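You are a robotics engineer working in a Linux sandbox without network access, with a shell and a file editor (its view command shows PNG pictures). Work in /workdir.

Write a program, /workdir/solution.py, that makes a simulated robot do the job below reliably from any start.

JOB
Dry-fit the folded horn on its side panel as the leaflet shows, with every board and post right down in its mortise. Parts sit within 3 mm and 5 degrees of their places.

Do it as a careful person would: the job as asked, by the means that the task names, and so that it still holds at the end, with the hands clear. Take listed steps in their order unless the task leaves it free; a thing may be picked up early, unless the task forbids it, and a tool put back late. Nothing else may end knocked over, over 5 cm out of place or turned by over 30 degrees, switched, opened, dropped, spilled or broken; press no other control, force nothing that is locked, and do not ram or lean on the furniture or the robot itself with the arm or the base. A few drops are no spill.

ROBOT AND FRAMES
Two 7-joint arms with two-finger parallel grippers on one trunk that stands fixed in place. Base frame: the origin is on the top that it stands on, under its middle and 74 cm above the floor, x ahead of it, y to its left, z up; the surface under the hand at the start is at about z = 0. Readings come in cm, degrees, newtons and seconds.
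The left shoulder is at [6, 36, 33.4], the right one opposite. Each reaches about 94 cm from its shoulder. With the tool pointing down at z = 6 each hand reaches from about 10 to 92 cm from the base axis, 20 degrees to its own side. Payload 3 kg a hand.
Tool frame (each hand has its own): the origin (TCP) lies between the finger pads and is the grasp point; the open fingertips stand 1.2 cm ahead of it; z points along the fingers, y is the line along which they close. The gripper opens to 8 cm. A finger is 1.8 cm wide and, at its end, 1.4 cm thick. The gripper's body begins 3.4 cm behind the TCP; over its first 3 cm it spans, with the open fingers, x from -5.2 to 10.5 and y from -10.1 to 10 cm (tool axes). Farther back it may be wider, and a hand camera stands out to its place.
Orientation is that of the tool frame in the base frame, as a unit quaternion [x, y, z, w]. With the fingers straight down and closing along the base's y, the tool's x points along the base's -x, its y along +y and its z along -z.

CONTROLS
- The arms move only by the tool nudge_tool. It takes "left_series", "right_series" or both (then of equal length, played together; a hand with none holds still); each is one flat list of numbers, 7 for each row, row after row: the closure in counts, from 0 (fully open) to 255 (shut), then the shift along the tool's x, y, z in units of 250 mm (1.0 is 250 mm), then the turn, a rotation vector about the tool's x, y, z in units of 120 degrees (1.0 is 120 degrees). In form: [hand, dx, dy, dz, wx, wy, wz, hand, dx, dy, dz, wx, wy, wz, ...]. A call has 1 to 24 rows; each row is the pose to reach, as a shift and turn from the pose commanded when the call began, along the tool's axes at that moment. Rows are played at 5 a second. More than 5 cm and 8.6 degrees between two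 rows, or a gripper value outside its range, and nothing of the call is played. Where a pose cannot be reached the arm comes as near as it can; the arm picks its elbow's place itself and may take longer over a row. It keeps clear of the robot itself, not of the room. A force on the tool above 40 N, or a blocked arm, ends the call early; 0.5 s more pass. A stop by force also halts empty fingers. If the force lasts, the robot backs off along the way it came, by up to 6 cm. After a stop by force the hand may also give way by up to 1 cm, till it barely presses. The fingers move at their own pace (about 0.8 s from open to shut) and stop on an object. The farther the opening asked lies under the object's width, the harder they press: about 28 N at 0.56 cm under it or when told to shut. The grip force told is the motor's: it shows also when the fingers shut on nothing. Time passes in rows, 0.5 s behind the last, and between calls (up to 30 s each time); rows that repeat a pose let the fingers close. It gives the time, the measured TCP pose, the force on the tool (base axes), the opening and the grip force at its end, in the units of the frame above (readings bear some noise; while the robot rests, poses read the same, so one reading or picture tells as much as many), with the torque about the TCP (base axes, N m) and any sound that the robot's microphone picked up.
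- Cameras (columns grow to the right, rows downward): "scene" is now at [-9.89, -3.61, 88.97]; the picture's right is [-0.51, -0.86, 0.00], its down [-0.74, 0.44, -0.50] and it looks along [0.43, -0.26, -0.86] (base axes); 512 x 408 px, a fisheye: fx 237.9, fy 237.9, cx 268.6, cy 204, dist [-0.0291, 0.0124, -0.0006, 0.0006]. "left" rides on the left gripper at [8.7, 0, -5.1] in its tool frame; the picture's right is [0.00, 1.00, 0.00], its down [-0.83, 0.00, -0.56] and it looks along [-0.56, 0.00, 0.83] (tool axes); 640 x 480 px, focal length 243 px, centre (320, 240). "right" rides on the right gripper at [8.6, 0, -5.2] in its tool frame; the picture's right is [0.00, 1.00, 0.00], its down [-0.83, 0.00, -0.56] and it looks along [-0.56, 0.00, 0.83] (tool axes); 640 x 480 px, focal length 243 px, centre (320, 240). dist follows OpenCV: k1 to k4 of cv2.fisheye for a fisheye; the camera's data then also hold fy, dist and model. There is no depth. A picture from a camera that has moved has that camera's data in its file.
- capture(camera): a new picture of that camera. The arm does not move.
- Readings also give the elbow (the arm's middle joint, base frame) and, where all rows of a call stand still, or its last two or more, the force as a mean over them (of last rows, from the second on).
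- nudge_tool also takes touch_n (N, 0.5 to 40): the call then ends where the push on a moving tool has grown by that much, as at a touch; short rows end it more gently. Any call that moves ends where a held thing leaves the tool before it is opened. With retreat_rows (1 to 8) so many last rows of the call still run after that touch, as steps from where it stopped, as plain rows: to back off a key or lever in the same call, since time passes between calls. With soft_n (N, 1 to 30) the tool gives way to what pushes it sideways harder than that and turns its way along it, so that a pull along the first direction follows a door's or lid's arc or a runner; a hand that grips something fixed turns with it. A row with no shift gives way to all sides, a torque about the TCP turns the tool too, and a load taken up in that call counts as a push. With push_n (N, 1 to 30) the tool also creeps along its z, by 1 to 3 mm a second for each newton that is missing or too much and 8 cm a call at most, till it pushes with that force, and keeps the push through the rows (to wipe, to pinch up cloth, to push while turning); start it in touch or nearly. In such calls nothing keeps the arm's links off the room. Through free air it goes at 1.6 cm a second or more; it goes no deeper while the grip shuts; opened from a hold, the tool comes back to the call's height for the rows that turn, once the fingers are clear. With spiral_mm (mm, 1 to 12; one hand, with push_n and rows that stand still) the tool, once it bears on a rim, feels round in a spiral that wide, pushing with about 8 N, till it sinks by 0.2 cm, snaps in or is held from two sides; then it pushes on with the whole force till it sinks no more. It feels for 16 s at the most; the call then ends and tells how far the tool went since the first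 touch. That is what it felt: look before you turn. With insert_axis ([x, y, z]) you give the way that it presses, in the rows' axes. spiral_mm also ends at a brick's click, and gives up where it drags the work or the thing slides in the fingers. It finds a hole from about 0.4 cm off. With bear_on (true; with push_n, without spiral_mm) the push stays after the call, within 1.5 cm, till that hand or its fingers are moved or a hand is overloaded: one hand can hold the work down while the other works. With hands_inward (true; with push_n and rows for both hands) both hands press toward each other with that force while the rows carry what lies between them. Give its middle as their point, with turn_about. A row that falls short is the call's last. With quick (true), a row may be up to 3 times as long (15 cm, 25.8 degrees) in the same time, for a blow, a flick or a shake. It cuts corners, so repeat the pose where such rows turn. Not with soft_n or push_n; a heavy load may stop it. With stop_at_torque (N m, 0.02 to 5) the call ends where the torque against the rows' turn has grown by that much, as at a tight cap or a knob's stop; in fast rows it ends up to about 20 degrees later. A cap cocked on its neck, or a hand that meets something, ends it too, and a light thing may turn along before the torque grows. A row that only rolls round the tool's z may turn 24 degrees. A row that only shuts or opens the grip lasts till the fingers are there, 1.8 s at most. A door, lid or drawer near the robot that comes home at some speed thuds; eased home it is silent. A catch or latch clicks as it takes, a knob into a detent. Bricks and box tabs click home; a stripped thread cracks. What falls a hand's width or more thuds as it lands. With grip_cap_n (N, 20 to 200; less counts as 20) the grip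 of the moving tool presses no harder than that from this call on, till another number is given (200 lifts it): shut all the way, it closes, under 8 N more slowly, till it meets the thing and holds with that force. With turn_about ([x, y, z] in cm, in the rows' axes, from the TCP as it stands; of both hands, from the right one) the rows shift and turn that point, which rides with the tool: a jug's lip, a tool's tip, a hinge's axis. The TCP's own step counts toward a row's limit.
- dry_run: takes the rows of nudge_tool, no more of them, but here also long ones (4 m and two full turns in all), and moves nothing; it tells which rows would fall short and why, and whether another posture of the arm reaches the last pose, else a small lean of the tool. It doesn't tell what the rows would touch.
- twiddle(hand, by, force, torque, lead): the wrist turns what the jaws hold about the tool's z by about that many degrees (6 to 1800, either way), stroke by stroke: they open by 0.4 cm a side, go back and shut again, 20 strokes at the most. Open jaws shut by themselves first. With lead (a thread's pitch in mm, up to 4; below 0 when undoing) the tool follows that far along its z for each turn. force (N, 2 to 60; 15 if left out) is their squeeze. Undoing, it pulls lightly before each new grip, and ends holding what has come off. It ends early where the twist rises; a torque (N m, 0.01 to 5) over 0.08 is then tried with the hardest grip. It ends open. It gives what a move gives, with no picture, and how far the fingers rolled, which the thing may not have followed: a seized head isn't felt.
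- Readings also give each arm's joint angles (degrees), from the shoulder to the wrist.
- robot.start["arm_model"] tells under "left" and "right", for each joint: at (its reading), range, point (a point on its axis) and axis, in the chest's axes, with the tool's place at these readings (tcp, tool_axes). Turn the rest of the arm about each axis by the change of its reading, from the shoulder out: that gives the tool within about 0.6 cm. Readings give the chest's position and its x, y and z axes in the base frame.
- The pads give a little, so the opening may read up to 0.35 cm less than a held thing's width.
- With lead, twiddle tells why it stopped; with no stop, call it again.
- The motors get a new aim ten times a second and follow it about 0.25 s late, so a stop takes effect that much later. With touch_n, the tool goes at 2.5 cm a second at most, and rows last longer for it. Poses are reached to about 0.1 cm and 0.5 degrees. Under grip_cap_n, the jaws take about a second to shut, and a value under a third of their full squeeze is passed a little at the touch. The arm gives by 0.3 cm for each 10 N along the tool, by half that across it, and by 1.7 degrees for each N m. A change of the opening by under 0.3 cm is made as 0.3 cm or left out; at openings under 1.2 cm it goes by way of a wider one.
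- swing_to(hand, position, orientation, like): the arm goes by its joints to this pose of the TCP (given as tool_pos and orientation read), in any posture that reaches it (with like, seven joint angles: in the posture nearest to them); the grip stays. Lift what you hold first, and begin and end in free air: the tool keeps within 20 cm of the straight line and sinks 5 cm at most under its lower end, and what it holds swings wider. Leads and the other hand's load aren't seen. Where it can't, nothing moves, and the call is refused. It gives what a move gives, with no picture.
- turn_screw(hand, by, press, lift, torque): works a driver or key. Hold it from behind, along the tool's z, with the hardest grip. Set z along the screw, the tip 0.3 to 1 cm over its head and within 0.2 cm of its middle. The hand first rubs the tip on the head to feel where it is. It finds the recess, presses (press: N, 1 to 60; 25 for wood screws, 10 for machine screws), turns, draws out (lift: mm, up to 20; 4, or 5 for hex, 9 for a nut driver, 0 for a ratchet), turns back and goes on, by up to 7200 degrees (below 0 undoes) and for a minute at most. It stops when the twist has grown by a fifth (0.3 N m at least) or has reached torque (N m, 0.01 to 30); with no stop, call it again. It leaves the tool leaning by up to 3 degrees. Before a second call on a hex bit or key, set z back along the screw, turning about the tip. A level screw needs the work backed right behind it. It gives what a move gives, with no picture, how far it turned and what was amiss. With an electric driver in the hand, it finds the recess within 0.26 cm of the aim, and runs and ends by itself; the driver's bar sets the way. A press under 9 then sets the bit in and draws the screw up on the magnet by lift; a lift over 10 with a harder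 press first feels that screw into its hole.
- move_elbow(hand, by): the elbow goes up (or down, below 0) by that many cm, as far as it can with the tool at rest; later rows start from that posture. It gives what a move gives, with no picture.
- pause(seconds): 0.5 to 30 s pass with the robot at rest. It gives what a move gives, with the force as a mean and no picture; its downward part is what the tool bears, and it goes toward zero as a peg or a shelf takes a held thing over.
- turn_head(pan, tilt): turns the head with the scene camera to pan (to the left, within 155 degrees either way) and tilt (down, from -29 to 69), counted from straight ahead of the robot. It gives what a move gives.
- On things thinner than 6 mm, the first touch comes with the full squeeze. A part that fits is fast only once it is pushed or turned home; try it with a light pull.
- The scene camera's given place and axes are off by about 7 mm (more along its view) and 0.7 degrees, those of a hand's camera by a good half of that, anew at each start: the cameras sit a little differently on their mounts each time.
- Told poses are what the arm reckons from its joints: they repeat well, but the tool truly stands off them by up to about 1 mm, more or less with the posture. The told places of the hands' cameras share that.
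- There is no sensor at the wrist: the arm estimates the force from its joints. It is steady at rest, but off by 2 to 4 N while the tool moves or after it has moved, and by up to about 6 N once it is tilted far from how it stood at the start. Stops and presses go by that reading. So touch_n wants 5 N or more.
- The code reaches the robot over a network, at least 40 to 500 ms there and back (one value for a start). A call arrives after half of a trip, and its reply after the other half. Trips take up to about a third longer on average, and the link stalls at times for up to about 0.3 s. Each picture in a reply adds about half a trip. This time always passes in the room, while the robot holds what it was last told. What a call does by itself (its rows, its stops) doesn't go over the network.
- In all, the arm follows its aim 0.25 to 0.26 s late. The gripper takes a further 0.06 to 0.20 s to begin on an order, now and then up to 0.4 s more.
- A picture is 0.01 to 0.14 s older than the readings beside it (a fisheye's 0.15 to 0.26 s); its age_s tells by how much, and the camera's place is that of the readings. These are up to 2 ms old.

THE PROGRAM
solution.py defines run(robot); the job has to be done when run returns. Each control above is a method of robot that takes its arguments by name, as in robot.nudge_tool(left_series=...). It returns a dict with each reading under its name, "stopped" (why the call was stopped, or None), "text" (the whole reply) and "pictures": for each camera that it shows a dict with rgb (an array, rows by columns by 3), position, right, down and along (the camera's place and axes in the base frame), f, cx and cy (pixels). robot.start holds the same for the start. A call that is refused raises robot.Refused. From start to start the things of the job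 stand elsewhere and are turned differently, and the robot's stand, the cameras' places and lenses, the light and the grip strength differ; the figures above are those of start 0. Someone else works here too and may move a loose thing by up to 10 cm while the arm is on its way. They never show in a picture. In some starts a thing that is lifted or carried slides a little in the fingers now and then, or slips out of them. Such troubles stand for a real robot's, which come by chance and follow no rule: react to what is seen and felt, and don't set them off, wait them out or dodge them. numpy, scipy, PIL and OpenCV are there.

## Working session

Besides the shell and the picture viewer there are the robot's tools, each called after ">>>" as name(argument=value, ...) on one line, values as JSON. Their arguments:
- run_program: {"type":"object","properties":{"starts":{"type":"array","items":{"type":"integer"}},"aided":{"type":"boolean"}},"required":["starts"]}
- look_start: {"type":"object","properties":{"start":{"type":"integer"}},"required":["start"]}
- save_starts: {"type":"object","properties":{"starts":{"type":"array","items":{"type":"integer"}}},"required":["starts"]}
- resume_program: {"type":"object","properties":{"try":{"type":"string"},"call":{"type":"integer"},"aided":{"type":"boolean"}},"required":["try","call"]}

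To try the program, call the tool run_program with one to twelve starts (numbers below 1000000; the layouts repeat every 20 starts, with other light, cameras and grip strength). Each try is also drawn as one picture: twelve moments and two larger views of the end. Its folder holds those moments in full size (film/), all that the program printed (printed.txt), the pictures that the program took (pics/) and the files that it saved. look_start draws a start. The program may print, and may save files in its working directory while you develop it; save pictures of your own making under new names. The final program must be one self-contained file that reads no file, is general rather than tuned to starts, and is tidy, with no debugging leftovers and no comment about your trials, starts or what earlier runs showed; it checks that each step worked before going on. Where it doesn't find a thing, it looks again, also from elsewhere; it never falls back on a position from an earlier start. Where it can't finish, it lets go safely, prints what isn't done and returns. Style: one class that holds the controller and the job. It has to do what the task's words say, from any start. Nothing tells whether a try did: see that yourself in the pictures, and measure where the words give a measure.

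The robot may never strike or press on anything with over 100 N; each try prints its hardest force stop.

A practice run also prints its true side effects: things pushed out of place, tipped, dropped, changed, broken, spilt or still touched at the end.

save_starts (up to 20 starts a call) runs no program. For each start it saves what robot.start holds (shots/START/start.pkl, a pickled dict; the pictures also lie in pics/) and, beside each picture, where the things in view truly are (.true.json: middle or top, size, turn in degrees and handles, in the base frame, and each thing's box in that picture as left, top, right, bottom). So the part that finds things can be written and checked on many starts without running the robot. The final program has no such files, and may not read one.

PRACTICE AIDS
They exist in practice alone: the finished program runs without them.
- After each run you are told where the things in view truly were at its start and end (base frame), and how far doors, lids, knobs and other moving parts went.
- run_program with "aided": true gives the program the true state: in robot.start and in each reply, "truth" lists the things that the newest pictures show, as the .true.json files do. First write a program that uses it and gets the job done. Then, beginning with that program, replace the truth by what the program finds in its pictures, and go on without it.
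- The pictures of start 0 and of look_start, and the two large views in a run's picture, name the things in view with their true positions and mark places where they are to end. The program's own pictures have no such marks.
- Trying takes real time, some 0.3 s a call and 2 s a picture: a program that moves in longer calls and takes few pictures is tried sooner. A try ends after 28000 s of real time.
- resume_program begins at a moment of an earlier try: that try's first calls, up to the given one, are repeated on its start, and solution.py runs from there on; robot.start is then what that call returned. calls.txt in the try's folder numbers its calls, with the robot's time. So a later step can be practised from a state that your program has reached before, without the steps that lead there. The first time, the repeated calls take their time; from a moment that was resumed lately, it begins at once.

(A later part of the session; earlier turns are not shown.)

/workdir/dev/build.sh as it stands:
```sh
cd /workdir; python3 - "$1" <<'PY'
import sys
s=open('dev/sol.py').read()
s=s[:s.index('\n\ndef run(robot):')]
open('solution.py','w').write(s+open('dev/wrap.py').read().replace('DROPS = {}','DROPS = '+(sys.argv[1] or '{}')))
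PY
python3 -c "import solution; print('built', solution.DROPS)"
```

```bash
cd /workdir/dev; ./build.sh '{"nth":(1,11),"most":1,"rows":(6,22)}'; cat wrap.py
```

```text
built {'nth': (1, 11), 'most': 1, 'rows': (6, 22)}


import pickle, sys
np.set_printoptions(suppress=True, precision=2, linewidth=200)
DROPS = {}
TRUE = {"spine board": "spine", "deflector board": "deflector", "baffle board": "baffle", "beech brace post": "post"}


class Slippery:
    """Opens the fingers for a moment after so many rows, as a slip would."""
    def __init__(self, robot):
        self.inner, self.left = robot, None

    def __getattr__(self, name):
        return getattr(self.inner, name)

    def nudge_tool(self, **args):
        key = next(k for k in args if k.endswith("_series"))
        rows = np.reshape(args[key], (-1, 7)).astype(float)
        if self.left is None or self.left >= len(rows):
            self.left = self.left and self.left - len(rows)
            return self.inner.nudge_tool(**args)
        k, self.left = self.left, None
        rows = np.vstack([rows, rows[-1:], rows[-1:]])[:min(24, k + 2)]
        rows[k:, 0] = self.wide
        self.inner.nudge_tool(**{key: [int(v) if i % 7 == 0 else float(v) for i, v in enumerate(rows.ravel())]})
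        self.inner.pause(seconds=0.5)
        return dict(self.inner.nudge_tool(**{key: [255, 0, 0, 0, 0, 0, 0] * 4}), stopped="INJECTED DROP")


class Practice(HornFitter):
    def bring(self, seat):
        part = self.load.part
        self.brought += not part.stray
        if DROPS and not part.stray and self.drops < DROPS["most"] and (
                self.brought == self.nth if "nth" in DROPS else self.dice.random() < DROPS.get(part.name, DROPS.get("any", 0))):
            self.drops += 1
            self.robot.left, self.robot.wide = int(self.dice.integers(*DROPS.get('rows', (3, 20)))), round(255 * (1 - (self.girth(part.name) + 0.5) / 8))
            self.note("INJECT", part.name, self.robot.left)
        try:
            return super().bring(seat)
        finally:
            if DROPS:
                self.robot.left = None

    def __init__(self, robot):
        self.log, self.count, self.lines, self.worst = [], 0, [], 0
        self.first = {k: v for k, v in robot.start.items() if k != "pictures"}
        self.dice, self.drops = np.random.default_rng(int(robot.start["pictures"]["left"]["rgb"].sum()) if DROPS else 0), 0
        robot = Slippery(robot) if DROPS else robot
        self.brought, self.nth = 0, int(self.dice.integers(*DROPS.get("nth", (1, 11))))
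        if "STATE" not in globals():
            return super().__init__(robot)
        self.first = STATE["start"]
        fake = dict(position=(0, 0, 0), right=(1, 0, 0), down=(0, 1, 0), along=(0, 0, 1))
        super().__init__(SimpleNamespace(start=dict(STATE["start"], pictures=dict(left=fake, right=fake))))
        self.robot = robot
        self.reading = robot.pause(seconds=0.5)
        self.mount, self.panel = STATE["mount"], STATE["panel"]
        self.parts = [Part(**p) for p in STATE["parts"]]
        self.slots = [SimpleNamespace(name=n, pose=p) for n, p in STATE["slots"]]
        self.aim = {hand: self.tool(hand) for hand in HANDS}
        self.aim[STATE["hand"]] = STATE["aim"]
        self.opening = {hand: self.width(hand) for hand in HANDS}
        self.parked = {hand: hand != STATE["hand"] for hand in HANDS}

    def note(self, *items):
        line = f"[{self.reading['t']:.0f}s #{self.count}] " + " ".join(str(round(float(i), 2) if isinstance(i, (float, np.floating)) else i) for i in items)
        self.lines.append(line.replace("np.float64", ""))

    def play(self, hand, rows, **options):
        t = self.reading["t"]
        done = super().play(hand, rows, **options)
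        if sys._getframe(2).f_code.co_name == "bring" and sys._getframe(1).f_code.co_name == "cruise":
            self.note("carry", len(rows), "rows", self.reading["t"] - t, "s")
        joints = self.reading[hand + "_joint angles"]
        if (hand in self.panel and apply(inv(self.panel[hand]), self.reading[hand + "_elbow"])[1] < -34.5) or "JOINTS" in globals():
            self.note("joints", hand, sys._getframe(2).f_code.co_name, np.array(joints), np.array(self.reading[hand + "_elbow"]))
        if sys._getframe(2).f_code.co_name in ("drag", "withdraw") and (not done or sys._getframe(2).f_code.co_name == "drag"):
            self.note("   dragging", options, numbers(inv(self.panel[hand]) @ self.tool(hand) @ DOWN), np.array(self.reading[hand + "_wrist_force"]), np.array(self.reading[hand + "_moment"]))
        if not done:
            self.note("STOP", hand, sys._getframe(2).f_code.co_name, (self.reading["stopped"] or [l for l in self.reading["text"].split("\n") if "reach" in l][0])[:150])
        if "heard" in self.reading["text"]:
            self.note("SOUND", [l for l in self.reading["text"].split("\n") if "heard" in l])
        return done

    def tuck(self, hand):
        before, aim, t = np.array(self.reading[hand + "_joint angles"]), self.aim[hand], self.reading["t"]
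        super().tuck(hand)
        if self.reading["t"] > t and (abs(before[2]) > 40 or abs(self.reading[hand + "_joint angles"][2]) > 15 or self.reading["stopped"]):
            self.note("tuck", hand, before, np.array(self.reading[hand + "_joint angles"]), twist(inv(aim) @ self.aim[hand]), self.reading["t"] - t, self.reading["stopped"])

    def look(self, hand):
        reply = self.robot.capture(camera=hand)
        picture = reply["pictures"][hand]
        truth = reply.get("truth", [])
        self.count += 1
        self.log.append(dict(hand=hand, picture={k: v for k, v in picture.items() if k != "rgb"}, width=self.width(hand), truth=truth,
                             mount=self.mount[hand], panel=self.panel.get(hand), by=sys._getframe(1).f_code.co_name,
                             parts=[dict(vars(p)) for p in self.parts], slots=[(s.name, s.pose) for s in self.slots], aim=self.aim[hand], tool=self.tool(hand),
                             load=self.load and (self.load.part.name, self.load.pose, getattr(self.load, "seen", None))))
        if self.load and truth and self.load.hand == hand:
            want = self.tool(hand) @ self.load.pose @ frame(z=HEIGHT / 2)
            near = [t for t in truth if TRUE.get(t["name"], t["name"]) == self.load.part.name]
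            if near:
                t = min(near, key=lambda t: norm(t["centre"] - want[:3, 3]))
                self.note("   truth", apply(inv(want), t["centre"]), t["tilt"])
        return self.view_of(hand, picture)

    def check_load(self):
        before = self.load.pose
        pitch = super().check_load()
        change = numbers(inv(before) @ self.load.pose)
        if np.abs(change).max() > 0.01:
            self.note("SLID" if abs(change[2]) > 0.4 else "moved", self.load.part.name, change)
        return pitch


def run(robot):
    job = Practice(robot)
    try:
        go(job) if "STATE" in globals() else job.run()
    except Exception:
        import traceback
        print(traceback.format_exc()[-900:])
    finally:
        open("notes.txt", "w").write("\n".join(job.lines))
        for line in [l for l in job.lines if any(k in l for k in ("reach", "blocked", "INJECT "))][:4]:
            print(line[:100])
        pickle.dump(dict(log=job.log, start=job.first, mount=job.mount, panel=job.panel,
                         parts=[dict(vars(p)) for p in job.parts]), open("log.pkl", "wb"))
```

>>> run_program(starts=[82,83,84,85,86,87,88,89,95,99], aided=true)

```text
start 82: the program ran to its end; ended at 806 s after 434 calls; force stops 0; side effects: none; picture: runs/047_start82/film.png
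truly, at the start (base frame, cm): spine board middle [29.0, 16.4, 5.0], turned 0.0 degrees; long divider middle [29.0, 9.2, 5.0], turned 0.0 degrees; medium divider middle [29.0, -43.2, 5.0], turned 0.0 degrees; short divider middle [24.0, -39.6, 5.0], turned 0.0 degrees; deflector board middle [24.0, 5.6, 5.0], turned 0.0 degrees; baffle board middle [29.0, -46.8, 5.0], turned 0.0 degrees; end board middle [29.0, 12.8, 5.0], turned 0.0 degrees; end board middle [29.0, -50.4, 5.0], turned 0.0 degrees; beech brace post middle [36.0, 5.6, 5.0], turned 90.0 degrees; beech brace post middle [36.0, -39.6, 5.0], turned 90.0 degrees; leaflet middle [54.3, -14.0, 13.3], turned -90.0 degrees; mortised side panel middle [29.0, -17.0, 0.8], turned -90.0 degrees; ceramic resistor middle [37.5, 31.0, 1.5], turned -90.0 degrees; ceramic resistor middle [31.8, 31.0, 1.5], turned -90.0 degrees; red capacitor middle [37.6, 39.0, 2.5], turned -90.0 degrees; yellow capacitor middle [31.9, 39.0, 2.2], turned -90.0 degrees
truly, at the end (base frame, cm): spine board middle [38.9, -17.0, 5.3], turned 90.0 degrees; long divider middle [27.9, -11.1, 5.3], turned 0.0 degrees; medium divider middle [31.3, -14.9, 5.3], turned 5.0 degrees; short divider middle [25.5, -20.6, 5.3], turned 5.0 degrees; deflector board middle [35.1, -27.2, 5.3], turned 45.0 degrees; baffle board middle [19.2, -12.7, 5.3], turned -90.0 degrees; end board middle [29.0, -30.9, 5.3], turned 0.0 degrees; end board middle [29.0, -3.2, 5.3], turned 0.0 degrees; beech brace post middle [23.5, -26.0, 5.3], turned 90.0 degrees; beech brace post middle [32.5, -7.1, 5.3], turned 89.0 degrees; leaflet middle [53.9, 62.0, 13.3], turned -90.0 degrees; crossover board middle [29.0, 62.0, 2.7], turned -90.0 degrees; red capacitor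 middle [37.6, 39.0, 2.5], turned -90.0 degrees; yellow capacitor middle [31.9, 39.0, 2.2], turned -90.0 degrees
All boards and posts are down in their mortises.
[276s #42] INJECT short divider 20

start 83: the program ran to its end; ended at 816 s after 434 calls; force stops 1, the hardest at 40 N; side effects: none; picture: runs/047_start83/film.png
truly, at the start (base frame, cm): spine board middle [39.0, 26.4, 5.0], turned 0.0 degrees; long divider middle [39.0, 19.2, 5.0], turned 0.0 degrees; medium divider middle [39.0, -33.2, 5.0], turned 0.0 degrees; short divider middle [34.0, -29.6, 5.0], turned 0.0 degrees; deflector board middle [34.0, 15.6, 5.0], turned 0.0 degrees; baffle board middle [39.0, -36.8, 5.0], turned 0.0 degrees; end board middle [39.0, 22.8, 5.0], turned 0.0 degrees; end board middle [39.0, -40.4, 5.0], turned 0.0 degrees; beech brace post middle [46.0, 15.6, 5.0], turned 90.0 degrees; beech brace post middle [46.0, -29.6, 5.0], turned 90.0 degrees; ceramic resistor middle [47.5, 41.0, 1.5], turned -90.0 degrees; red capacitor middle [47.6, 49.0, 2.5], turned -90.0 degrees; ceramic resistor middle [41.8, 41.0, 1.5], turned -90.0 degrees; leaflet middle [63.8, -5.1, 13.3], turned -93.0 degrees; mortised side panel middle [39.0, -7.0, 0.8], turned -90.0 degrees; leaflet middle [63.9, 72.0, 13.3], turned -90.0 degrees
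truly, at the end (base frame, cm): spine board middle [48.9, -7.0, 5.3], turned 90.0 degrees; long divider middle [38.0, -1.0, 5.3], turned 0.0 degrees; medium divider middle [41.3, -4.8, 5.3], turned 5.0 degrees; short divider middle [35.5, -10.5, 5.3], turned 5.0 degrees; deflector board middle [45.1, -17.1, 5.3], turned 44.0 degrees; baffle board middle [29.2, -2.6, 5.3], turned -90.0 degrees; end board middle [39.0, -20.8, 5.3], turned 0.0 degrees; end board middle [39.1, 6.9, 5.3], turned 0.0 degrees; beech brace post middle [33.5, -16.0, 5.3], turned 91.0 degrees; beech brace post middle [42.5, 2.9, 5.3], turned 90.0 degrees; blue capacitor middle [36.0, 49.0, 2.0], turned -90.0 degrees; yellow capacitor middle [41.9, 49.0, 2.2], turned -90.0 degrees; crossover board middle [39.0, 72.0, 2.7], turned -90.0 degrees; cartridge fuse middle [30.3, 49.0, 1.8], turned -90.0 degrees; red capacitor middle [47.6, 49.0, 2.5], turned -90.0 degrees; leaflet middle [63.9, 72.0, 13.3], turned -90.0 degrees
All boards and posts are down in their mortises.
[286s #42] INJECT short divider 9

start 84: the program ran to its end; ended at 759 s after 493 calls; force stops 0; side effects: none; picture: runs/047_start84/film.png
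truly, at the start (base frame, cm): spine board middle [39.0, 6.4, 5.0], turned 0.0 degrees; long divider middle [39.0, -0.8, 5.0], turned 0.0 degrees; medium divider middle [39.0, -53.2, 5.0], turned 0.0 degrees; short divider middle [34.0, -49.6, 5.0], turned 0.0 degrees; deflector board middle [34.0, -4.4, 5.0], turned 0.0 degrees; baffle board middle [39.0, -56.8, 5.0], turned 0.0 degrees; end board middle [39.0, 2.8, 5.0], turned 0.0 degrees; end board middle [39.0, -60.4, 5.0], turned 0.0 degrees; beech brace post middle [46.0, -4.4, 5.0], turned 90.0 degrees; beech brace post middle [46.0, -49.6, 5.0], turned 90.0 degrees; leaflet middle [63.0, -30.1, 13.3], turned -89.0 degrees; mortised side panel middle [39.0, -27.0, 0.8], turned -90.0 degrees; ceramic resistor middle [47.5, 21.0, 1.5], turned -90.0 degrees; ceramic resistor middle [41.8, 21.0, 1.5], turned -90.0 degrees; red capacitor middle [47.6, 29.0, 2.5], turned -90.0 degrees; yellow capacitor middle [41.9, 29.0, 2.2], turned -90.0 degrees
truly, at the end (base frame, cm): spine board middle [48.9, -26.9, 5.3], turned 90.0 degrees; long divider middle [37.9, -21.1, 5.3], turned 0.0 degrees; medium divider middle [41.3, -24.9, 5.3], turned 5.0 degrees; short divider middle [35.5, -30.6, 5.3], turned 5.0 degrees; deflector board middle [45.2, -37.1, 5.3], turned 45.0 degrees; baffle board middle [29.2, -22.7, 5.3], turned -90.0 degrees; end board middle [39.0, -13.2, 5.3], turned 0.0 degrees; end board middle [39.1, -40.8, 5.3], turned 0.0 degrees; beech brace post middle [33.6, -36.0, 5.3], turned 92.0 degrees; beech brace post middle [42.5, -17.1, 5.3], turned 89.0 degrees; crossover board middle [39.0, 52.0, 2.7], turned -90.0 degrees; large copper coil middle [47.0, 74.0, 1.3], turned 90.0 degrees;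 leaflet middle [63.8, 52.0, 13.3], turned -90.0 degrees
All boards and posts are down in their mortises.
[193s #36] INJECT medium divider 19

start 85: the program ran to its end; ended at 902 s after 565 calls; force stops 0; side effects: none; picture: runs/047_start85/film.png
truly, at the start (base frame, cm): spine board middle [34.0, 21.4, 5.0], turned 0.0 degrees; long divider middle [34.0, 14.2, 5.0], turned 0.0 degrees; medium divider middle [34.0, -38.2, 5.0], turned 0.0 degrees; short divider middle [29.0, -34.6, 5.0], turned 0.0 degrees; deflector board middle [29.0, 10.6, 5.0], turned 0.0 degrees; baffle board middle [34.0, -41.8, 5.0], turned 0.0 degrees; end board middle [34.0, 17.8, 5.0], turned 0.0 degrees; end board middle [34.0, -45.4, 5.0], turned 0.0 degrees; beech brace post middle [41.0, 10.6, 5.0], turned 90.0 degrees; beech brace post middle [41.0, -34.6, 5.0], turned 90.0 degrees; leaflet middle [59.2, -5.2, 13.3], turned -90.0 degrees; ceramic resistor middle [42.5, 36.0, 1.5], turned -90.0 degrees; ceramic resistor middle [36.8, 36.0, 1.5], turned -90.0 degrees; red capacitor middle [42.6, 44.0, 2.5], turned -90.0 degrees; mortised side panel middle [34.0, -12.0, 0.8], turned -90.0 degrees; terminal plug middle [31.1, 36.0, 1.7], turned -90.0 degrees
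truly, at the end (base frame, cm): spine board middle [43.8, -12.1, 5.3], turned 90.0 degrees; long divider middle [32.9, -6.1, 5.3], turned 0.0 degrees; medium divider middle [36.2, -9.9, 5.3], turned 5.0 degrees; short divider middle [30.5, -15.6, 5.3], turned 5.0 degrees; deflector board middle [40.1, -22.1, 5.3], turned 46.0 degrees; baffle board middle [24.1, -7.7, 5.3], turned -90.0 degrees; end board middle [34.0, 1.8, 5.3], turned 0.0 degrees; end board middle [33.9, -25.9, 5.3], turned 0.0 degrees; beech brace post middle [28.5, -21.0, 5.3], turned 91.0 degrees; beech brace post middle [37.5, -2.1, 5.3], turned 90.0 degrees; leaflet middle [58.9, 67.0, 13.3], turned -90.0 degrees; crossover board middle [34.0, 67.0, 2.7], turned -90.0 degrees; yellow capacitor middle [36.9, 44.0, 2.2], turned -90.0 degrees; red capacitor middle [42.6, 44.0, 2.5], turned -90.0 degrees; blue capacitor middle [31.0, 44.0, 2.0], turned -90.0 degrees; cartridge fuse middle [25.3, 44.0, 1.8], turned -90.0 degrees
All boards and posts are down in their mortises.
[462s #73] INJECT baffle 13
[742s #123] STOP right travel right hand out of reach, approached as far as the arm can: row 5 (row 
[762s #124] STOP right withdraw right hand out of reach, approached as far as the arm can: row 2 (ro
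[763s #124] STOP right withdraw right hand out of reach, approached as far as the arm can: row 1 (ro

start 86: the program ran to its end; ended at 1232 s after 732 calls; force stops 0; side effects: none; picture: runs/047_start86/film.png
truly, at the start (base frame, cm): spine board middle [29.0, 16.4, 5.0], turned 0.0 degrees; long divider middle [29.0, 9.2, 5.0], turned 0.0 degrees; medium divider middle [29.0, -43.2, 5.0], turned 0.0 degrees; short divider middle [24.0, -39.6, 5.0], turned 0.0 degrees; deflector board middle [24.0, 5.6, 5.0], turned 0.0 degrees; baffle board middle [29.0, -46.8, 5.0], turned 0.0 degrees; end board middle [29.0, 12.8, 5.0], turned 0.0 degrees; end board middle [29.0, -50.4, 5.0], turned 0.0 degrees; beech brace post middle [36.0, -39.6, 5.0], turned 90.0 degrees; leaflet middle [54.7, -16.2, 13.3], turned -91.0 degrees; red capacitor middle [37.6, 39.0, 2.5], turned -90.0 degrees; mortised side panel middle [29.0, -17.0, 0.8], turned -90.0 degrees
truly, at the end (base frame, cm): spine board middle [38.9, -17.0, 5.3], turned 90.0 degrees; long divider middle [27.9, -11.0, 5.3], turned 0.0 degrees; medium divider middle [31.3, -14.9, 5.3], turned 5.0 degrees; short divider middle [25.5, -20.6, 5.3], turned 5.0 degrees; deflector board middle [35.1, -27.1, 5.3], turned -135.0 degrees; baffle board middle [19.2, -12.7, 5.3], turned -90.0 degrees; end board middle [29.0, -30.8, 5.3], turned 0.0 degrees; end board middle [29.0, -3.1, 5.3], turned 0.0 degrees; beech brace post middle [23.5, -26.0, 5.3], turned 92.0 degrees; beech brace post middle [32.5, -7.1, 5.3], turned 90.0 degrees; leaflet middle [53.9, 62.0, 13.3], turned -90.0 degrees; crossover board middle [29.0, 62.0, 2.7], turned -90.0 degrees; red capacitor middle [37.6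, 39.0, 2.5], turned -90.0 degrees
All boards and posts are down in their mortises.
[609s #104] INJECT deflector 9

start 87: the program ran to its end; ended at 916 s after 501 calls; force stops 0; side effects: none; picture: runs/047_start87/film.png
truly, at the start (base frame, cm): spine board middle [34.0, 6.4, 5.0], turned 0.0 degrees; long divider middle [34.0, -0.8, 5.0], turned 0.0 degrees; medium divider middle [34.0, -53.2, 5.0], turned 0.0 degrees; short divider middle [29.0, -49.6, 5.0], turned 0.0 degrees; deflector board middle [29.0, -4.4, 5.0], turned 0.0 degrees; baffle board middle [34.0, -56.8, 5.0], turned 0.0 degrees; end board middle [34.0, 2.8, 5.0], turned 0.0 degrees; end board middle [34.0, -60.4, 5.0], turned 0.0 degrees; beech brace post middle [41.0, -4.4, 5.0], turned 90.0 degrees; beech brace post middle [41.0, -49.6, 5.0], turned 90.0 degrees; leaflet middle [59.1, -27.7, 13.3], turned -92.0 degrees; mortised side panel middle [34.0, -27.0, 0.8], turned -90.0 degrees; ceramic resistor middle [42.5, 21.0, 1.5], turned -90.0 degrees; ceramic resistor middle [36.8, 21.0, 1.5], turned -90.0 degrees
truly, at the end (base frame, cm): spine board middle [43.9, -27.0, 5.3], turned 90.0 degrees; long divider middle [32.9, -21.1, 5.3], turned 0.0 degrees; medium divider middle [36.3, -24.9, 5.3], turned 5.0 degrees; short divider middle [30.5, -30.6, 5.3], turned 5.0 degrees; deflector board middle [40.1, -37.1, 5.3], turned 45.0 degrees; baffle board middle [24.2, -22.7, 5.3], turned -90.0 degrees; end board middle [34.0, -13.2, 5.3], turned 0.0 degrees; end board middle [34.0, -40.9, 5.3], turned 0.0 degrees; beech brace post middle [28.5, -36.0, 5.3], turned 92.0 degrees; beech brace post middle [37.5, -17.1, 5.3], turned 89.0 degrees;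 leaflet middle [58.8, 52.0, 13.3], turned -90.0 degrees; crossover board middle [34.0, 52.0, 2.7], turned -90.0 degrees; large copper coil middle [42.0, 74.0, 1.3], turned 90.0 degrees; small copper coil middle [42.0, 82.5, 1.0], turned 90.0 degrees
All boards and posts are down in their mortises.
[623s #93] INJECT end board 7

start 88: the program ran to its end; ended at 804 s after 452 calls; force stops 0; side effects: none; picture: runs/047_start88/film.png
truly, at the start (base frame, cm): spine board middle [39.0, 6.4, 5.0], turned 0.0 degrees; long divider middle [39.0, -0.8, 5.0], turned 0.0 degrees; medium divider middle [39.0, -53.2, 5.0], turned 0.0 degrees; short divider middle [34.0, -49.6, 5.0], turned 0.0 degrees; deflector board middle [34.0, -4.4, 5.0], turned 0.0 degrees; baffle board middle [39.0, -56.8, 5.0], turned 0.0 degrees; end board middle [39.0, 2.8, 5.0], turned 0.0 degrees; end board middle [39.0, -60.4, 5.0], turned 0.0 degrees; beech brace post middle [46.0, -4.4, 5.0], turned 90.0 degrees; beech brace post middle [46.0, -49.6, 5.0], turned 90.0 degrees; mortised side panel middle [39.0, -27.0, 0.8], turned -90.0 degrees; leaflet middle [63.4, -28.1, 13.3], turned -90.0 degrees; ceramic resistor middle [47.5, 21.0, 1.5], turned -90.0 degrees; red capacitor middle [47.6, 29.0, 2.5], turned -90.0 degrees; ceramic resistor middle [41.8, 21.0, 1.5], turned -90.0 degrees; yellow capacitor middle [41.9, 29.0, 2.2], turned -90.0 degrees
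truly, at the end (base frame, cm): spine board middle [48.9, -27.0, 5.3], turned 90.0 degrees; long divider middle [37.9, -21.1, 5.3], turned 0.0 degrees; medium divider middle [41.2, -24.9, 5.3], turned 5.0 degrees; short divider middle [35.6, -30.6, 5.3], turned 5.0 degrees; deflector board middle [45.1, -37.1, 5.3], turned 46.0 degrees; baffle board middle [29.2, -22.7, 5.3], turned -90.0 degrees; end board middle [39.0, -13.2, 5.3], turned 0.0 degrees; end board middle [39.0, -40.8, 5.3], turned 0.0 degrees; beech brace post middle [33.5, -36.0, 5.3], turned 90.0 degrees; beech brace post middle [42.5, -17.1, 5.3], turned 90.0 degrees; crossover board middle [39.0, 52.0, 2.7], turned -90.0 degrees; large copper coil middle [47.0, 74.0, 1.3], turned 90.0 degrees; leaflet middle [63.8, 52.0, 13.3], turned -90.0 degrees
All boards and posts are down in their mortises.
[216s #36] INJECT medium divider 20

start 89: the program ran to its end; ended at 621 s after 386 calls; force stops 0; side effects: none; picture: runs/047_start89/film.png
truly, at the start (base frame, cm): spine board middle [39.0, 21.4, 5.0], turned 0.0 degrees; long divider middle [39.0, 14.2, 5.0], turned 0.0 degrees; medium divider middle [39.0, -38.2, 5.0], turned 0.0 degrees; short divider middle [34.0, -34.6, 5.0], turned 0.0 degrees; deflector board middle [34.0, 10.6, 5.0], turned 0.0 degrees; baffle board middle [39.0, -41.8, 5.0], turned 0.0 degrees; end board middle [39.0, 17.8, 5.0], turned 0.0 degrees; end board middle [39.0, -45.4, 5.0], turned 0.0 degrees; beech brace post middle [46.0, 10.6, 5.0], turned 90.0 degrees; beech brace post middle [46.0, -34.6, 5.0], turned 90.0 degrees; leaflet middle [63.7, -14.0, 13.3], turned -87.0 degrees; ceramic resistor middle [47.5, 36.0, 1.5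], turned -90.0 degrees; red capacitor middle [47.6, 44.0, 2.5], turned -90.0 degrees; yellow capacitor middle [41.9, 44.0, 2.2], turned -90.0 degrees; mortised side panel middle [39.0, -12.0, 0.8], turned -90.0 degrees; leaflet middle [63.9, 67.0, 13.3], turned -90.0 degrees
truly, at the end (base frame, cm): spine board middle [48.9, -12.0, 5.3], turned 90.0 degrees; long divider middle [38.0, -6.1, 5.3], turned 0.0 degrees; medium divider middle [41.3, -9.9, 5.3], turned 5.0 degrees; short divider middle [35.6, -15.6, 5.3], turned 5.0 degrees; deflector board middle [45.2, -22.1, 5.3], turned 45.0 degrees; baffle board middle [29.2, -7.7, 5.3], turned -90.0 degrees; end board middle [39.0, 1.8, 5.3], turned 0.0 degrees; end board middle [39.0, -25.9, 5.3], turned 0.0 degrees; beech brace post middle [42.5, -2.1, 5.3], turned 61.0 degrees; beech brace post middle [33.5, -21.0, 5.3], turned 90.0 degrees; crossover board middle [39.0, 67.0, 2.7], turned -90.0 degrees; leaflet middle [63.9, 67.0, 13.3], turned -90.0 degrees; blue capacitor middle [36.0, 44.0, 2.0], turned -90.0 degrees; yellow capacitor middle [41.9, 44.0, 2.2], turned -90.0 degrees; cartridge fuse middle [30.3, 44.0, 1.8], turned -90.0 degrees; red capacitor middle [47.6, 44.0, 2.5], turned -90.0 degrees
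All boards and posts are down in their mortises.
[240s #42] INJECT short divider 18

start 95: the program ran to its end; ended at 1457 s after 852 calls; force stops 0; side effects: none; picture: runs/047_start95/film.png
truly, at the start (base frame, cm): spine board middle [29.0, 11.4, 5.0], turned 0.0 degrees; long divider middle [29.0, 4.2, 5.0], turned 0.0 degrees; medium divider middle [29.0, -48.2, 5.0], turned 0.0 degrees; short divider middle [24.0, -44.6, 5.0], turned 0.0 degrees; deflector board middle [24.0, 0.6, 5.0], turned 0.0 degrees; baffle board middle [29.0, -51.8, 5.0], turned 0.0 degrees; end board middle [29.0, 7.8, 5.0], turned 0.0 degrees; end board middle [29.0, -55.4, 5.0], turned 0.0 degrees; beech brace post middle [36.0, 0.6, 5.0], turned 90.0 degrees; beech brace post middle [36.0, -44.6, 5.0], turned 90.0 degrees; leaflet middle [53.7, -24.9, 13.3], turned -89.0 degrees; mortised side panel middle [29.0, -22.0, 0.8], turned -90.0 degrees; ceramic resistor middle [37.5, 26.0, 1.5], turned -90.0 degrees; ceramic resistor middle [31.8, 26.0, 1.5], turned -90.0 degrees
truly, at the end (base frame, cm): spine board middle [38.9, -22.0, 5.3], turned -90.0 degrees; long divider middle [27.9, -16.0, 5.3], turned 0.0 degrees; medium divider middle [31.3, -19.9, 5.3], turned 5.0 degrees; short divider middle [25.5, -25.5, 5.3], turned 5.0 degrees; deflector board middle [35.1, -32.0, 5.3], turned 45.0 degrees; baffle board middle [19.2, -17.7, 5.3], turned -90.0 degrees; end board middle [29.0, -35.9, 5.3], turned 0.0 degrees; end board middle [29.0, -8.1, 5.3], turned 0.0 degrees; beech brace post middle [23.5, -31.0, 5.3], turned 96.0 degrees; beech brace post middle [32.5, -12.1, 5.3], turned 88.0 degrees; leaflet middle [53.8, 57.0, 13.3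], turned -90.0 degrees; crossover board middle [29.0, 57.0, 2.7], turned -90.0 degrees; large copper coil middle [37.0, 79.0, 1.3], turned 90.0 degrees
All boards and posts are down in their mortises.
[277s #49] INJECT medium divider 15

start 99: the program ran to its end; ended at 838 s after 462 calls; force stops 0; side effects: none; picture: runs/047_start99/film.png
truly, at the start (base frame, cm): spine board middle [29.0, 16.4, 5.0], turned 0.0 degrees; long divider middle [29.0, 9.2, 5.0], turned 0.0 degrees; medium divider middle [29.0, -43.2, 5.0], turned 0.0 degrees; short divider middle [24.0, -39.6, 5.0], turned 0.0 degrees; deflector board middle [24.0, 5.6, 5.0], turned 0.0 degrees; baffle board middle [29.0, -46.8, 5.0], turned 0.0 degrees; end board middle [29.0, 12.8, 5.0], turned 0.0 degrees; end board middle [29.0, -50.4, 5.0], turned 0.0 degrees; beech brace post middle [36.0, 5.6, 5.0], turned 90.0 degrees; beech brace post middle [36.0, -39.6, 5.0], turned 90.0 degrees; leaflet middle [53.8, -19.8, 13.3], turned -87.0 degrees; ceramic resistor middle [37.5, 31.0, 1.5], turned -90.0 degrees; red capacitor middle [37.6, 39.0, 2.5], turned -90.0 degrees; ceramic resistor middle [31.8, 31.0, 1.5], turned -90.0 degrees; mortised side panel middle [29.0, -17.0, 0.8], turned -90.0 degrees; yellow capacitor middle [31.8, 39.0, 2.2], turned -90.0 degrees
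truly, at the end (base frame, cm): spine board middle [38.9, -17.0, 5.3], turned 90.0 degrees; long divider middle [27.9, -11.0, 5.3], turned 0.0 degrees; medium divider middle [31.3, -14.9, 5.3], turned 5.0 degrees; short divider middle [25.5, -20.6, 5.3], turned 5.0 degrees; deflector board middle [35.1, -27.1, 5.3], turned 45.0 degrees; baffle board middle [19.2, -12.7, 5.3], turned -90.0 degrees; end board middle [29.0, -30.8, 5.3], turned 0.0 degrees; end board middle [29.0, -3.1, 5.3], turned 0.0 degrees; beech brace post middle [23.5, -26.0, 5.3], turned 91.0 degrees; beech brace post middle [32.5, -7.1, 5.3], turned -49.0 degrees; leaflet middle [53.8, 62.0, 13.3], turned -90.0 degrees; crossover board middle [29.0, 62.0, 2.7], turned -90.0 degrees; red capacitor middle [37.6, 39.0, 2.5], turned -90.0 degrees; yellow capacitor middle [31.8, 39.0, 2.2], turned -90.0 degrees; large copper coil middle [37.0, 84.0, 1.3], turned 90.0 degrees
All boards and posts are down in their mortises.
[365s #54] INJECT post 18
```

```bash
cd /workdir/dev; python3 t_knock.py 47 2>&1 | tail -30 | cut -c1-200; cat ev.sh; for r in 85 86 95 83; do echo == $r; ./ev.sh 047_start$r | cut -c1-170 | head -40; done
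```

```text
10 runs
# ev.sh RUN [FROM] [TO] [width]: main events
awk -v a=${2:-0} -v b=${3:-9999} '{match($0,/#[0-9]+/); k=substr($0,RSTART+1,RLENGTH-1)+0; if (k>=a && k<=b) print}' /workdir/runs/$1/notes.txt | grep "REMEDY\|ASTRAY\|plan \|pinch\|near\|in air\|STOP\|MAKE\|found\|INJECT \|SLID" | grep -v "STOP.*\(insert\|pinch_up\).*as much as was asked" | sed 's/np.float64//g; s/stopped in row/row/; s/the force on the tool changed by as much as was asked.*/touch/; s/; the commanded.*//; s/, approached as far.*//; s/ (hand on some.*//; s/^\[[0-9]*s /[/' | tr -s ' ' | cut -c1-${4:-110} | uniq -c | sed 's/^ *1 //; s/^ *//'
== 85
[#22] found end board [ 0.11 29.8 3.53 -0.07 0.04 0.28] 0.89
[#22] found spine [ 0.13 33.38 3.54 179.93 -0.02 -0.19] 0.89
[#22] found long divider [ 0.11 26.17 3.53 -0.05 0.05 -0.11] 0.87
[#22] found deflector [-4.88 22.61 3.51 0.01 -0.32 0.26] 0.85
[#22] found short divider [ -4.9 -22.56 3.48 0. -0.08 0.46] 0.81
[#22] found post [ 7.14 22.55 3.41 -34.26 -0.27 0.03] 0.81
[#22] found medium divider [ 0.11 -26.2 3.48 0.03 -0.03 -0.05] 0.78
[#22] found baffle [ 0.11 -29.83 3.47 -0.04 -0.02 -0.4 ] 0.77
[#22] found end board [ 0.07 -33.43 3.45 0.08 -0.11 -0.42] 0.71
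[#22] found post [ 6.96 -22.64 3.57 13.36 0.42 179.96] 0.66
[#24] plan spine right (0, 0, (0.0), 0, 2.7)
[#30] plan long divider right (180, 180, (0.0), 0, 2.7)
[#36] plan medium divider left (180, 180, (0.0), 0, 2.7)
[#42] plan short divider left (0, 0, (-0.5), 0, 2.7)
[#48] plan deflector left (0, 0, (0.0), 0, 2.7)
[#54] plan post right (300, 0, 0, 0, 2.7)
[#60] plan post left (330, 0, 0, 0, 2.7)
[#67] plan baffle right (180, 180, (-2.5), 0, 2.7)
[#73] plan baffle left (180, 0, (0.0), 0, 2.7)
[#73] INJECT baffle 13
[#73] STOP left fly INJECTED DROP
[#73] ASTRAY
[#84] found baffle [-7.56 26.55 0.65 -4.19 0.11 96.48] 0.96
[#84] found end board [ 0.06 34.49 0.23 -1.03 -0.05 89.66] 0.81
[#84] REMEDY baffle ('pinch', 'right', (-5.0), (9.0), (-1.0), (0.0))
[#84] pinch baffle right [-15.7 27.05 1.51 -4.19 0.11 6.48]
[#87] near [ 0.21 0.02 -0.03 -0.11 0.07 0.02] 0.9
[#87] pinched -0.38 7.48
[#88] in air [-0.12 0.02 -0.61 -0.24] 0.68
[#89] plan baffle left (0, 0, (4.0), 0, 2.7)
[#106] found end board [ 0.05 34.54 0.23 179.09 -0. 89.65] 0.96
[#106] REMEDY end board ('pinch', 'right', (-3.0), (12.0), (1.0), (-0.0))
[#106] pinch end board right [ -9.4 34.68 1.08 179.09 -0. -0.35]
[#109] near [ 0.19 -0.04 0. 0.09 0.1 0.19] 0.96
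[#109] pinched -0.15 7.46
[#109] STOP right pinch_up row 8 (right hand): the held thing left the tool
[#109] ASTRAY
[#120] found end board [ -0.17 34.7 0.2 178.59 -0. 89.78] 0.96
[#120] REMEDY end board ('pinch', 'right', (-3.0), (12.0), (-1.0), (0.0))
[#120] pinch end board right [-9.62 34.93 1.05 -1.41 0. 0.22]
== 86
[#22] found end board [ 0. -33.41 3.47 0.01 -0.1 -0.45] 0.93
[#22] found end board [ 0.11 29.84 3.52 0.07 -0.03 -0.01] 0.91
[#22] found spine [ 0.11 33.43 3.51 0.04 0.02 0.05] 0.89
[#22] found post [ 7. -22.59 3.47 -83.93 -0.34 0.28] 0.88
[#22] found short divider [ -5.02 -22.54 3.48 0.1 -0.13 0.19] 0.86
[#22] found long divider [ 0.13 26.22 3.52 0.05 -0.19 -0.35] 0.85
[#22] found deflector [-4.87 22.63 3.5 -0.04 -0.15 -0.15] 0.84
[#22] found medium divider [ -0.01 -26.16 3.48 0.05 -0.11 0.04] 0.83
[#22] found post [ 7.14 22.63 3.45 115.67 0.24 -0.11] 0.81
[#22] found baffle [ 0.01 -29.77 3.48 0.01 -0.07 -0.1 ] 0.91
[#24] plan spine right (0, 0, (0.0), 0, 2.7)
[#30] plan long divider right (180, 180, (0.0), 0, 2.7)
[#36] plan medium divider right (0, 0, (-4.0), 10, 2.3)
[#42] plan short divider left (180, 0, (3.5), 0, 2.7)
[#42] STOP left fly row 11 (left hand): the held thing left the tool
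[#42] ASTRAY
[#53] found short divider [ 3. -7.88 0.5 11.63 0.18 90.13] 0.97
[#53] MAKE ROOM medium divider
[#55] plan medium divider right (0, 0, (-4.0), 10, 2.3)
[#70] found short divider [ 2.98 -7.87 0.51 11.64 0.2 90.25] 0.97
[#70] REMEDY short divider ('pinch', 'left', (-1.0), (-3.0), (-1.0), (-0.0))
[#70] pinch short divider left [-1.81 -8.86 1.37 11.64 0.2 0.25]
[#73] near [-0.03 -0.03 0.01 0.37 0.01 -0.35] 0.93
[#73] pinched -0.15 7.42
[#74] in air [-0.09 -0.11 -0.15 0.21] 0.87
[#75] plan short divider right (180, 180, (3.5), 0, 2.7)
[#92] plan medium divider right (0, 0, (-4.0), 10, 2.3)
[#98] plan short divider left (0, 0, (0.0), 0, 2.7)
[#104] plan deflector left (180, 180, (0.0), 0, 2.7)
[#104] INJECT deflector 9
[#104] STOP left fly INJECTED DROP
[#104] ASTRAY
[#115] found end board [ 0.07 34.36 0.14 -179.86 0.2 90.13] 0.83
[#115] found deflector [-4.86 26.76 0.64 -2.69 0.26 97.05] 0.96
[#115] REMEDY deflector ('pinch', 'right', (-2.0), (10.0), (0.0), (1.0))
[#115] pinch deflector right [ -4.73 29.36 1.98 -92.67 -4.95 -0.26]
[#117] near [-0.08 0.16 -0.1 0.01 -0.08 0.44] 0.93
[#117] pinched -0.38 7.52
[#118] in air [-0.02 -0.02 -0.36 -0.01] 0.85
[#119] plan deflector left (180, 180, (0.0), 0, 2.7)
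== 95
[#22] found short divider [ -5.09 -22.7 3.45 -0. -0.06 -0.58] 0.81
[#22] found post [ 6.64 22.57 3.47 73.86 0.65 179.65] 0.79
[#22] found spine [-0.45 33.38 3.47 0.12 -0.03 -0.28] 0.78
[#22] found end board [ -0.08 -33.49 3.51 -0.12 0.1 -0.41] 0.82
[#22] found baffle [ -0.07 -29.92 3.49 -0.09 0.09 -0.73] 0.8
[#22] found medium divider [ -0.08 -26.27 3.47 0.04 0.06 -0.01] 0.8
[#22] found end board [-0.42 29.79 3.5 0.08 0.1 -0.19] 0.79
[#22] found long divider [-0.41 26.16 3.52 0.02 0.18 -0.69] 0.73
[#22] found deflector [ -5.44 22.55 3.52 179.96 -0.24 0.8 ] 0.72
[#22] found post [ 6.99 -22.66 3.33 -157.28 0.24 -179.72] 0.66
[#24] plan spine right (180, 180, (0.0), 0, 2.7)
[#24] STOP right fly row 8 (right hand): the held thing left the tool
[#24] ASTRAY
[#35] found spine [-0.45 33.4 3.47 0.06 -0.17 -0.23] 0.81
[#37] plan spine left (180, 0, (0.0), 0, 2.7)
[#43] plan long divider left (180, 180, (0.0), 0, 2.7)
[#49] plan medium divider right (180, 180, (-0.5), 15, 1.9)
[#49] INJECT medium divider 15
[#49] STOP right fly INJECTED DROP
[#49] ASTRAY
[#60] found medium divider [ -0.23 0.21 0.88 -95.55 3.98 90.55] 0.94
[#60] found long divider [ -1.15 10.34 0.5 -179.81 -0.02 90.38] 0.86
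[#60] found spine [10.77 -0. 3.83 90.16 -0.05 10.84] 0.72
[#60] REMEDY spine ('tip', 0)
[#71] found medium divider [ -0.24 0.23 0.99 -95.49 4.4 89.92] 0.93
[#71] found spine [ 9.88 0.04 3.87 -89.91 0.25 0.67] 0.83
[#71] found long divider [-1.17 10.38 0.45 0.18 -0.17 89.7 ] 0.86
[#71] REMEDY medium divider ('drag', 225, True)
[#71] STOP left drag row 13 (left hand): touch
[#71] STOP left drag row 5 (left hand): touch
[#82] found long divider [ -1.19 10.35 0.41 -179.99 0.34 90.61] 0.85
[#82] found medium divider [ 12.42 -3.87 2.08 89.86 0.74 -22.22] 0.82
[#82] REMEDY long divider ('pinch', 'left', (-3.0), (3.0), (-1.0), (-0.0))
[#82] pinch long divider left [-8.55 10.35 1.22 0.01 -0.34 -0.61]
[#85] near [ 0.19 0.02 -0.07 0.18 0. -0.38] 0.89
[#85] pinched -0.27 7.47
[#86] in air [ 0.48 0.27 0.02 -0.37] 0.78
[#87] plan long divider right (0, 180, (2.0), 0, 2.7)
[#88] STOP right bring row 9 (right hand): touch
[#89] STOP right bring row 3 (right hand): touch
== 83
[#22] found end board [-0.03 29.78 3.63 -0.05 -0.01 -0.34] 0.79
[#22] found long divider [-0.04 26.21 3.62 0.01 -0.16 -0.21] 0.79
[#22] found post [ 6.93 22.63 3.76 60.93 0.58 179.53] 0.83
[#22] found spine [ 0.02 33.39 3.65 179.92 0.1 -0.11] 0.77
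[#22] found medium divider [ 0.21 -26.25 3.48 -0.02 -0.06 -0.46] 0.75
[#22] found deflector [-5. 22.63 3.62 0.19 -0.28 -0.28] 0.72
[#22] found baffle [ 0.22 -29.88 3.47 -0.14 0.01 -0.87] 0.71
[#22] found end board [ 0.22 -33.42 3.47 -0.1 0. -0.16] 0.71
[#22] found post [ 7.13 -22.67 3.7 25.43 -0.31 -0.07] 0.7
[#22] found short divider [ -4.76 -22.68 3.48 -0.03 -0.3 -1.04] 0.67
[#24] plan spine right (0, 0, (0.0), 0, 1.9)
[#30] plan long divider right (180, 180, (0.0), 0, 2.7)
[#36] plan medium divider right (180, 180, (0.0), 0, 2.7)
[#42] plan short divider left (180, 180, (0.0), 0, 2.7)
[#42] INJECT short divider 9
[#42] STOP left fly INJECTED DROP
[#42] ASTRAY
[#53] found short divider [ -7.23 -17.11 0.36 17.26 -0.51 93.22] 0.8
[#53] REMEDY short divider ('pinch', 'left', (-4.0), (-6.0), (-1.0), (-0.0))
[#53] pinch short divider left [-11.91 -18.61 1.16 17.26 -0.51 3.22]
[#56] near [ 0.2 0.1 0.06 -0.25 -0.13 0.81] 0.91
[#56] pinched 0.01 7.42
[#57] in air [-0.05 -0.17 -0.03 -0.2 ] 0.95
[#58] plan short divider right (0, 180, (3.5), 0, 2.7)
[#75] plan deflector left (180, 180, (0.0), 0, 2.7)
[#81] plan post left (300, 0, 0, 0, 2.7)
[#87] plan post left (330, 0, 0, 0, 2.7)
[#94] plan baffle right (0, 0, (0.0), 0, 2.7)
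[#96] STOP right insert row 9 (right hand): the force on the tool passed its limit at 40 N (the readings are f
[#100] plan end board right (180, 180, (0.0), 0, 2.7)
[#106] plan end board right (180, 180, (0.0), 0, 2.7)
```

```bash
cd /workdir/dev; cat raw.sh; ./raw.sh 047_start95 71 82 | cut -c1-190 | grep -v check | head -30; echo; ./ev.sh 047_start95 88 200 | cut -c1-150; echo; ./raw.sh 047_start83 94 98 | cut -c1-200; echo; ./raw.sh 047_start85 120 126 | cut -c1-220
```

```text
awk -v a=$2 -v b=$3 '{match($0,/#[0-9]+/); k=substr($0,RSTART+1,RLENGTH-1)+0; if (k>=a && k<=b) print}' /workdir/runs/$1/notes.txt | grep -v "carry\| check \|STOP.*as much as was asked" | sed 's/^\[[0-9]*s /[/' | tr -s ' ' | cut -c1-${4:-120}
[#71] found medium divider [ -0.24 0.23 0.99 -95.49 4.4 89.92] 0.93
[#71] found spine [ 9.88 0.04 3.87 -89.91 0.25 0.67] 0.83
[#71] found long divider [-1.17 10.38 0.45 0.18 -0.17 89.7 ] 0.86
[#71] REMEDY medium divider ('drag', 225, True)
[#71] dragging {'touch_n': 10} [ 3.42 4.84 4.29 -0. -0.23 0. ] [-0.3 -0.1 3.1] [-0.08 0.03 0.32]
[#71] dragging {'touch_n': 7} [ 3.47 4.76 2.77 -0. -0.23 0.12] [-0.5 -1.5 4. ] [0.06 0.08 0.15]
[#71] dragging {'touch_n': 7} [ 3.46 4.72 2.77 -0. -0.23 0.12] [-1.4 -0.4 3.5] [-0.02 0.11 0.16]
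[#71] dragging {} [ 3.44 4.8 2.78 -0. -0. -0.23] [-3.5 -2.1 9.2] [0.11 0.33 0.07]
[#71] dragging {} [ 0.63 2.05 2.43 -0. -0. -0.34] [-0.4 0.3 0.9] [-0.01 0.23 0.16]
[#82] found long divider [ -1.19 10.35 0.41 -179.99 0.34 90.61] 0.85
[#82] found medium divider [ 12.42 -3.87 2.08 89.86 0.74 -22.22] 0.82
[#82] REMEDY long divider ('pinch', 'left', (-3.0), (3.0), (-1.0), (-0.0))
[#82] pinch long divider left [-8.55 10.35 1.22 0.01 -0.34 -0.61]

[#88] STOP right bring row 9 (right hand): touch
[#89] STOP right bring row 3 (right hand): touch
[#90] STOP right bring row 3 (right hand): touch
[#114] found medium divider [-1.57 -1.86 0.46 89.05 -0.6 89.77] 0.97
[#114] MAKE ROOM long divider
[#116] plan long divider left (180, 0, (0.0), 0, 2.7)
[#131] found medium divider [-1.44 -1.86 0.42 89.13 0.5 90.19] 0.81
[#131] REMEDY medium divider ('pinch', 'left', (-1.0), (-3.0), (-0.0), (-1.0))
[#131] pinch medium divider left [-1.53 -8. 1.32 89.13 0.5 0.19]
[#133] near [ 0.12 0.03 0.17 -0.66 -0.09 0.34] 0.95
[#133] pinched -0.22 7.44
[#134] in air [ 0.3 0.34 -0.04 -0.31] 0.81
[#135] plan medium divider right (180, 0, (-2.5), 15, 2.3)
[#152] plan long divider left (180, 180, (0.0), 0, 2.7)
[#158] plan medium divider right (180, 180, (-0.5), 15, 1.9)
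[#164] plan short divider right (180, 180, (-2.5), 25, 1.5)
[#165] SLID short divider [-0. 0. -1.15 0. 0. 0. ]
[#170] plan deflector left (0, 180, (0.0), 0, 2.7)
[#176] plan post right (300, 0, 0, 0, 2.7)
[#182] plan post left (330, 0, 0, 25, 2.3)
[#182] STOP left fly row 8 (left hand): the held thing left the tool
[#182] ASTRAY
[#193] found post [ 6.65 22.53 3.4 -110.69 -0.34 -179.79] 0.84
[#195] plan post left (330, 0, 0, 25, 2.3)

[#94] in hand [-0.01 -0.04 0.03 -0.46 0.37] 0.94
[#94] plan baffle right (0, 0, (0.0), 0, 2.7)
[#95] truth [0.04 0. 0.05] 0
[#95] in hand [ 0.01 0.01 -0. -0.01 -0.11] 0.86
[#95] mortise [0. 0. 0. 0.] 0.0
[#96] truth [ 0.01 -0.03 0.01] 0
[#96] in hand [ 0.01 0. 0. -0.05 -0.05] 0.81
[#96] STOP right insert stopped in row 9 (right hand): the force on the tool passed its limit at 40 N (the readings are 
[#97] truth [-0.01 -0.05 0.12] 0
[#97] in hand [-0.01 -0.01 0.06 -0.08 -0.55] 0.83
[#97] insert 0 0 [-0. -0.03 -0.05 -0.04 0.28 -0.21] [-1.7, 1.6, -2.4]
[#97] tuck right [ 30.7 0.7 29.3 137.7 -13.6 64.6 -21. ] [ 30.7 0.6 29.3 137.8 -13.6 64.6 -21. ] [ 0. 0.01 0. -0. -0.16 
[#98] inspect baffle right [ 0.04 -0.04 0.21 -0.05 0. 0. ] 0.87

[#120] found end board [ -0.17 34.7 0.2 178.59 -0. 89.78] 0.96
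[#120] REMEDY end board ('pinch', 'right', (-3.0), (12.0), (-1.0), (0.0))
[#120] pinch end board right [-9.62 34.93 1.05 -1.41 0. 0.22]
[#123] near [0.21 0.01 0. 0.03 0.02 0.46] 0.98
[#123] pinched -0.17 7.46
[#123] STOP right travel right hand out of reach, approached as far as the arm can: row 5 (row 5: the arm would meet the
[#124] in air [-0.57 -0.14 -0.36 0.94] 0.84
[#124] dragging {} [-9.99 35.01 22.23 -1.16 -0.47 -0.91] [-0.4 -0.2 -0.4] [ 0.17 -0.17 0. ]
[#124] STOP right withdraw right hand out of reach, approached as far as the arm can: row 2 (row 2: the arm would meet t
[#124] dragging {} [-9.99 35.01 22.22 -1.16 -0.47 -0.91] [-0.4 -0.2 -0.5] [ 0.19 -0.17 0.01]
[#124] STOP right withdraw right hand out of reach, approached as far as the arm can: row 1 (row 1: the arm would meet t
[#125] in hand [-0. 0.02 -0.06 -0.01 -0.81] 0.29
[#125] plan end board left (180, 180, (-4.0), 0, 2.7)
[#126] truth [-0.89 -0. -1.77] 17
[#126] in hand [ -0. -0.01 -0.83 0.14 -14.84] 0.76
[#126] SLID end board [-1.68 -0. -1.66 -0. 14.84 -0. ]
[#126] mortise [0. 0. 0. 0.] 0.0
```

```bash
cd /workdir/runs; grep -h "out of reach" 047_start85/notes.txt | cut -c1-260; grep -h "out of reach" 04[0-6]*/notes.txt 03*/notes.txt 2>/dev/null | sed 's/.*STOP//' | cut -c1-200 | sort | uniq -c | sort -rn | head -20; ls 047_start85; grep -n "" 047_start85/calls.txt | sed -n '440,470p' | cut -c1-160
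```

```text
[742s #123] STOP right travel right hand out of reach, approached as far as the arm can: row 5 (row 5: the arm would meet the other arm; short by 1.2 cm and 0.0 degrees)
[762s #124] STOP right withdraw right hand out of reach, approached as far as the arm can: row 2 (row 2: the arm would meet the other arm; short by 0.6 cm and 0.0 degrees)
[763s #124] STOP right withdraw right hand out of reach, approached as far as the arm can: row 1 (row 1: the arm would meet the other arm; short by 3.0 cm and 0.0 degrees)
      1  right travel right hand out of reach, approached as far as the arm can: row 1 (row 1: the arm would meet the robot's body; short by 2.9 cm and 0.0 degrees)
      1  right travel right hand out of reach, approached as far as the arm can: row 1 (row 1: joint 4 at its end (1 is at the shoulder); short by 2.9 cm and 0.0 degrees)
      1  right park right hand out of reach, approached as far as the arm can: row 1 (row 1: the arm would meet the robot's body; short by 3.9 cm and 0.0 degrees)
      1  right go right hand out of reach, approached as far as the arm can: row 5 (row 5: the arm would meet the robot's body; short by 0.7 cm and 0.0 degrees)
      1  right go right hand out of reach, approached as far as the arm can: row 5 (row 5: the arm would meet the robot's body; short by 0.6 cm and 0.0 degrees)
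      1  right go right hand out of reach, approached as far as the arm can: row 5 (row 5: the arm would meet the robot's body; short by 0.5 cm and 0.0 degrees)
      1  left travel left hand out of reach, approached as far as the arm can: row 2 (row 2: the arm would meet the robot's body; short by 0.1 cm and 5.0 degrees)
      1  left lay_down left hand out of reach, approached as far as the arm can: row 2 (row 2: the arm would meet the robot's body; short by 0.4 cm and 0.0 degrees)
      1  left lay_down left hand out of reach, approached as far as the arm can: row 10 (row 10: the arm would meet the robot's body; short by 0.6 cm and 0.0 degrees)
      1  left hover left hand out of reach, approached as far as the arm can: row 1 (row 1: the arm would meet the robot's body; short by 0.4 cm and 0.0 degrees)
calls.txt
film
film.png
log.pkl
notes.txt
pics
printed.txt
solution.py
440:440 730.8 s nudge_tool
441:441 731.8 s nudge_tool
442:442 734.4 s nudge_tool
443:443 735.4 s nudge_tool
444:444 736.8 s nudge_tool
445:445 740.4 s nudge_tool
446:446 742.0 s nudge_tool
447:447 743.4 s swing_to
448:448 747.3 s nudge_tool
449:449 748.7 s swing_to
450:450 748.8 s capture
451:451 750.8 s nudge_tool
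452:452 752.0 s nudge_tool
453:453 753.8 s nudge_tool
454:454 755.0 s nudge_tool
455:455 757.0 s nudge_tool
456:456 758.6 s nudge_tool
457:457 759.5 s nudge_tool
458:458 760.9 s nudge_tool
459:459 761.9 s nudge_tool
460:460 762.7 s nudge_tool
461:461 764.1 s nudge_tool
462:462 765.7 s nudge_tool
463:463 766.9 s swing_to
464:464 770.7 s nudge_tool
465:465 772.4 s swing_to
466:466 772.5 s capture
467:467 774.8 s nudge_tool
468:468 777.0 s nudge_tool
469:469 778.8 s swing_to
470:470 781.2 s nudge_tool
```

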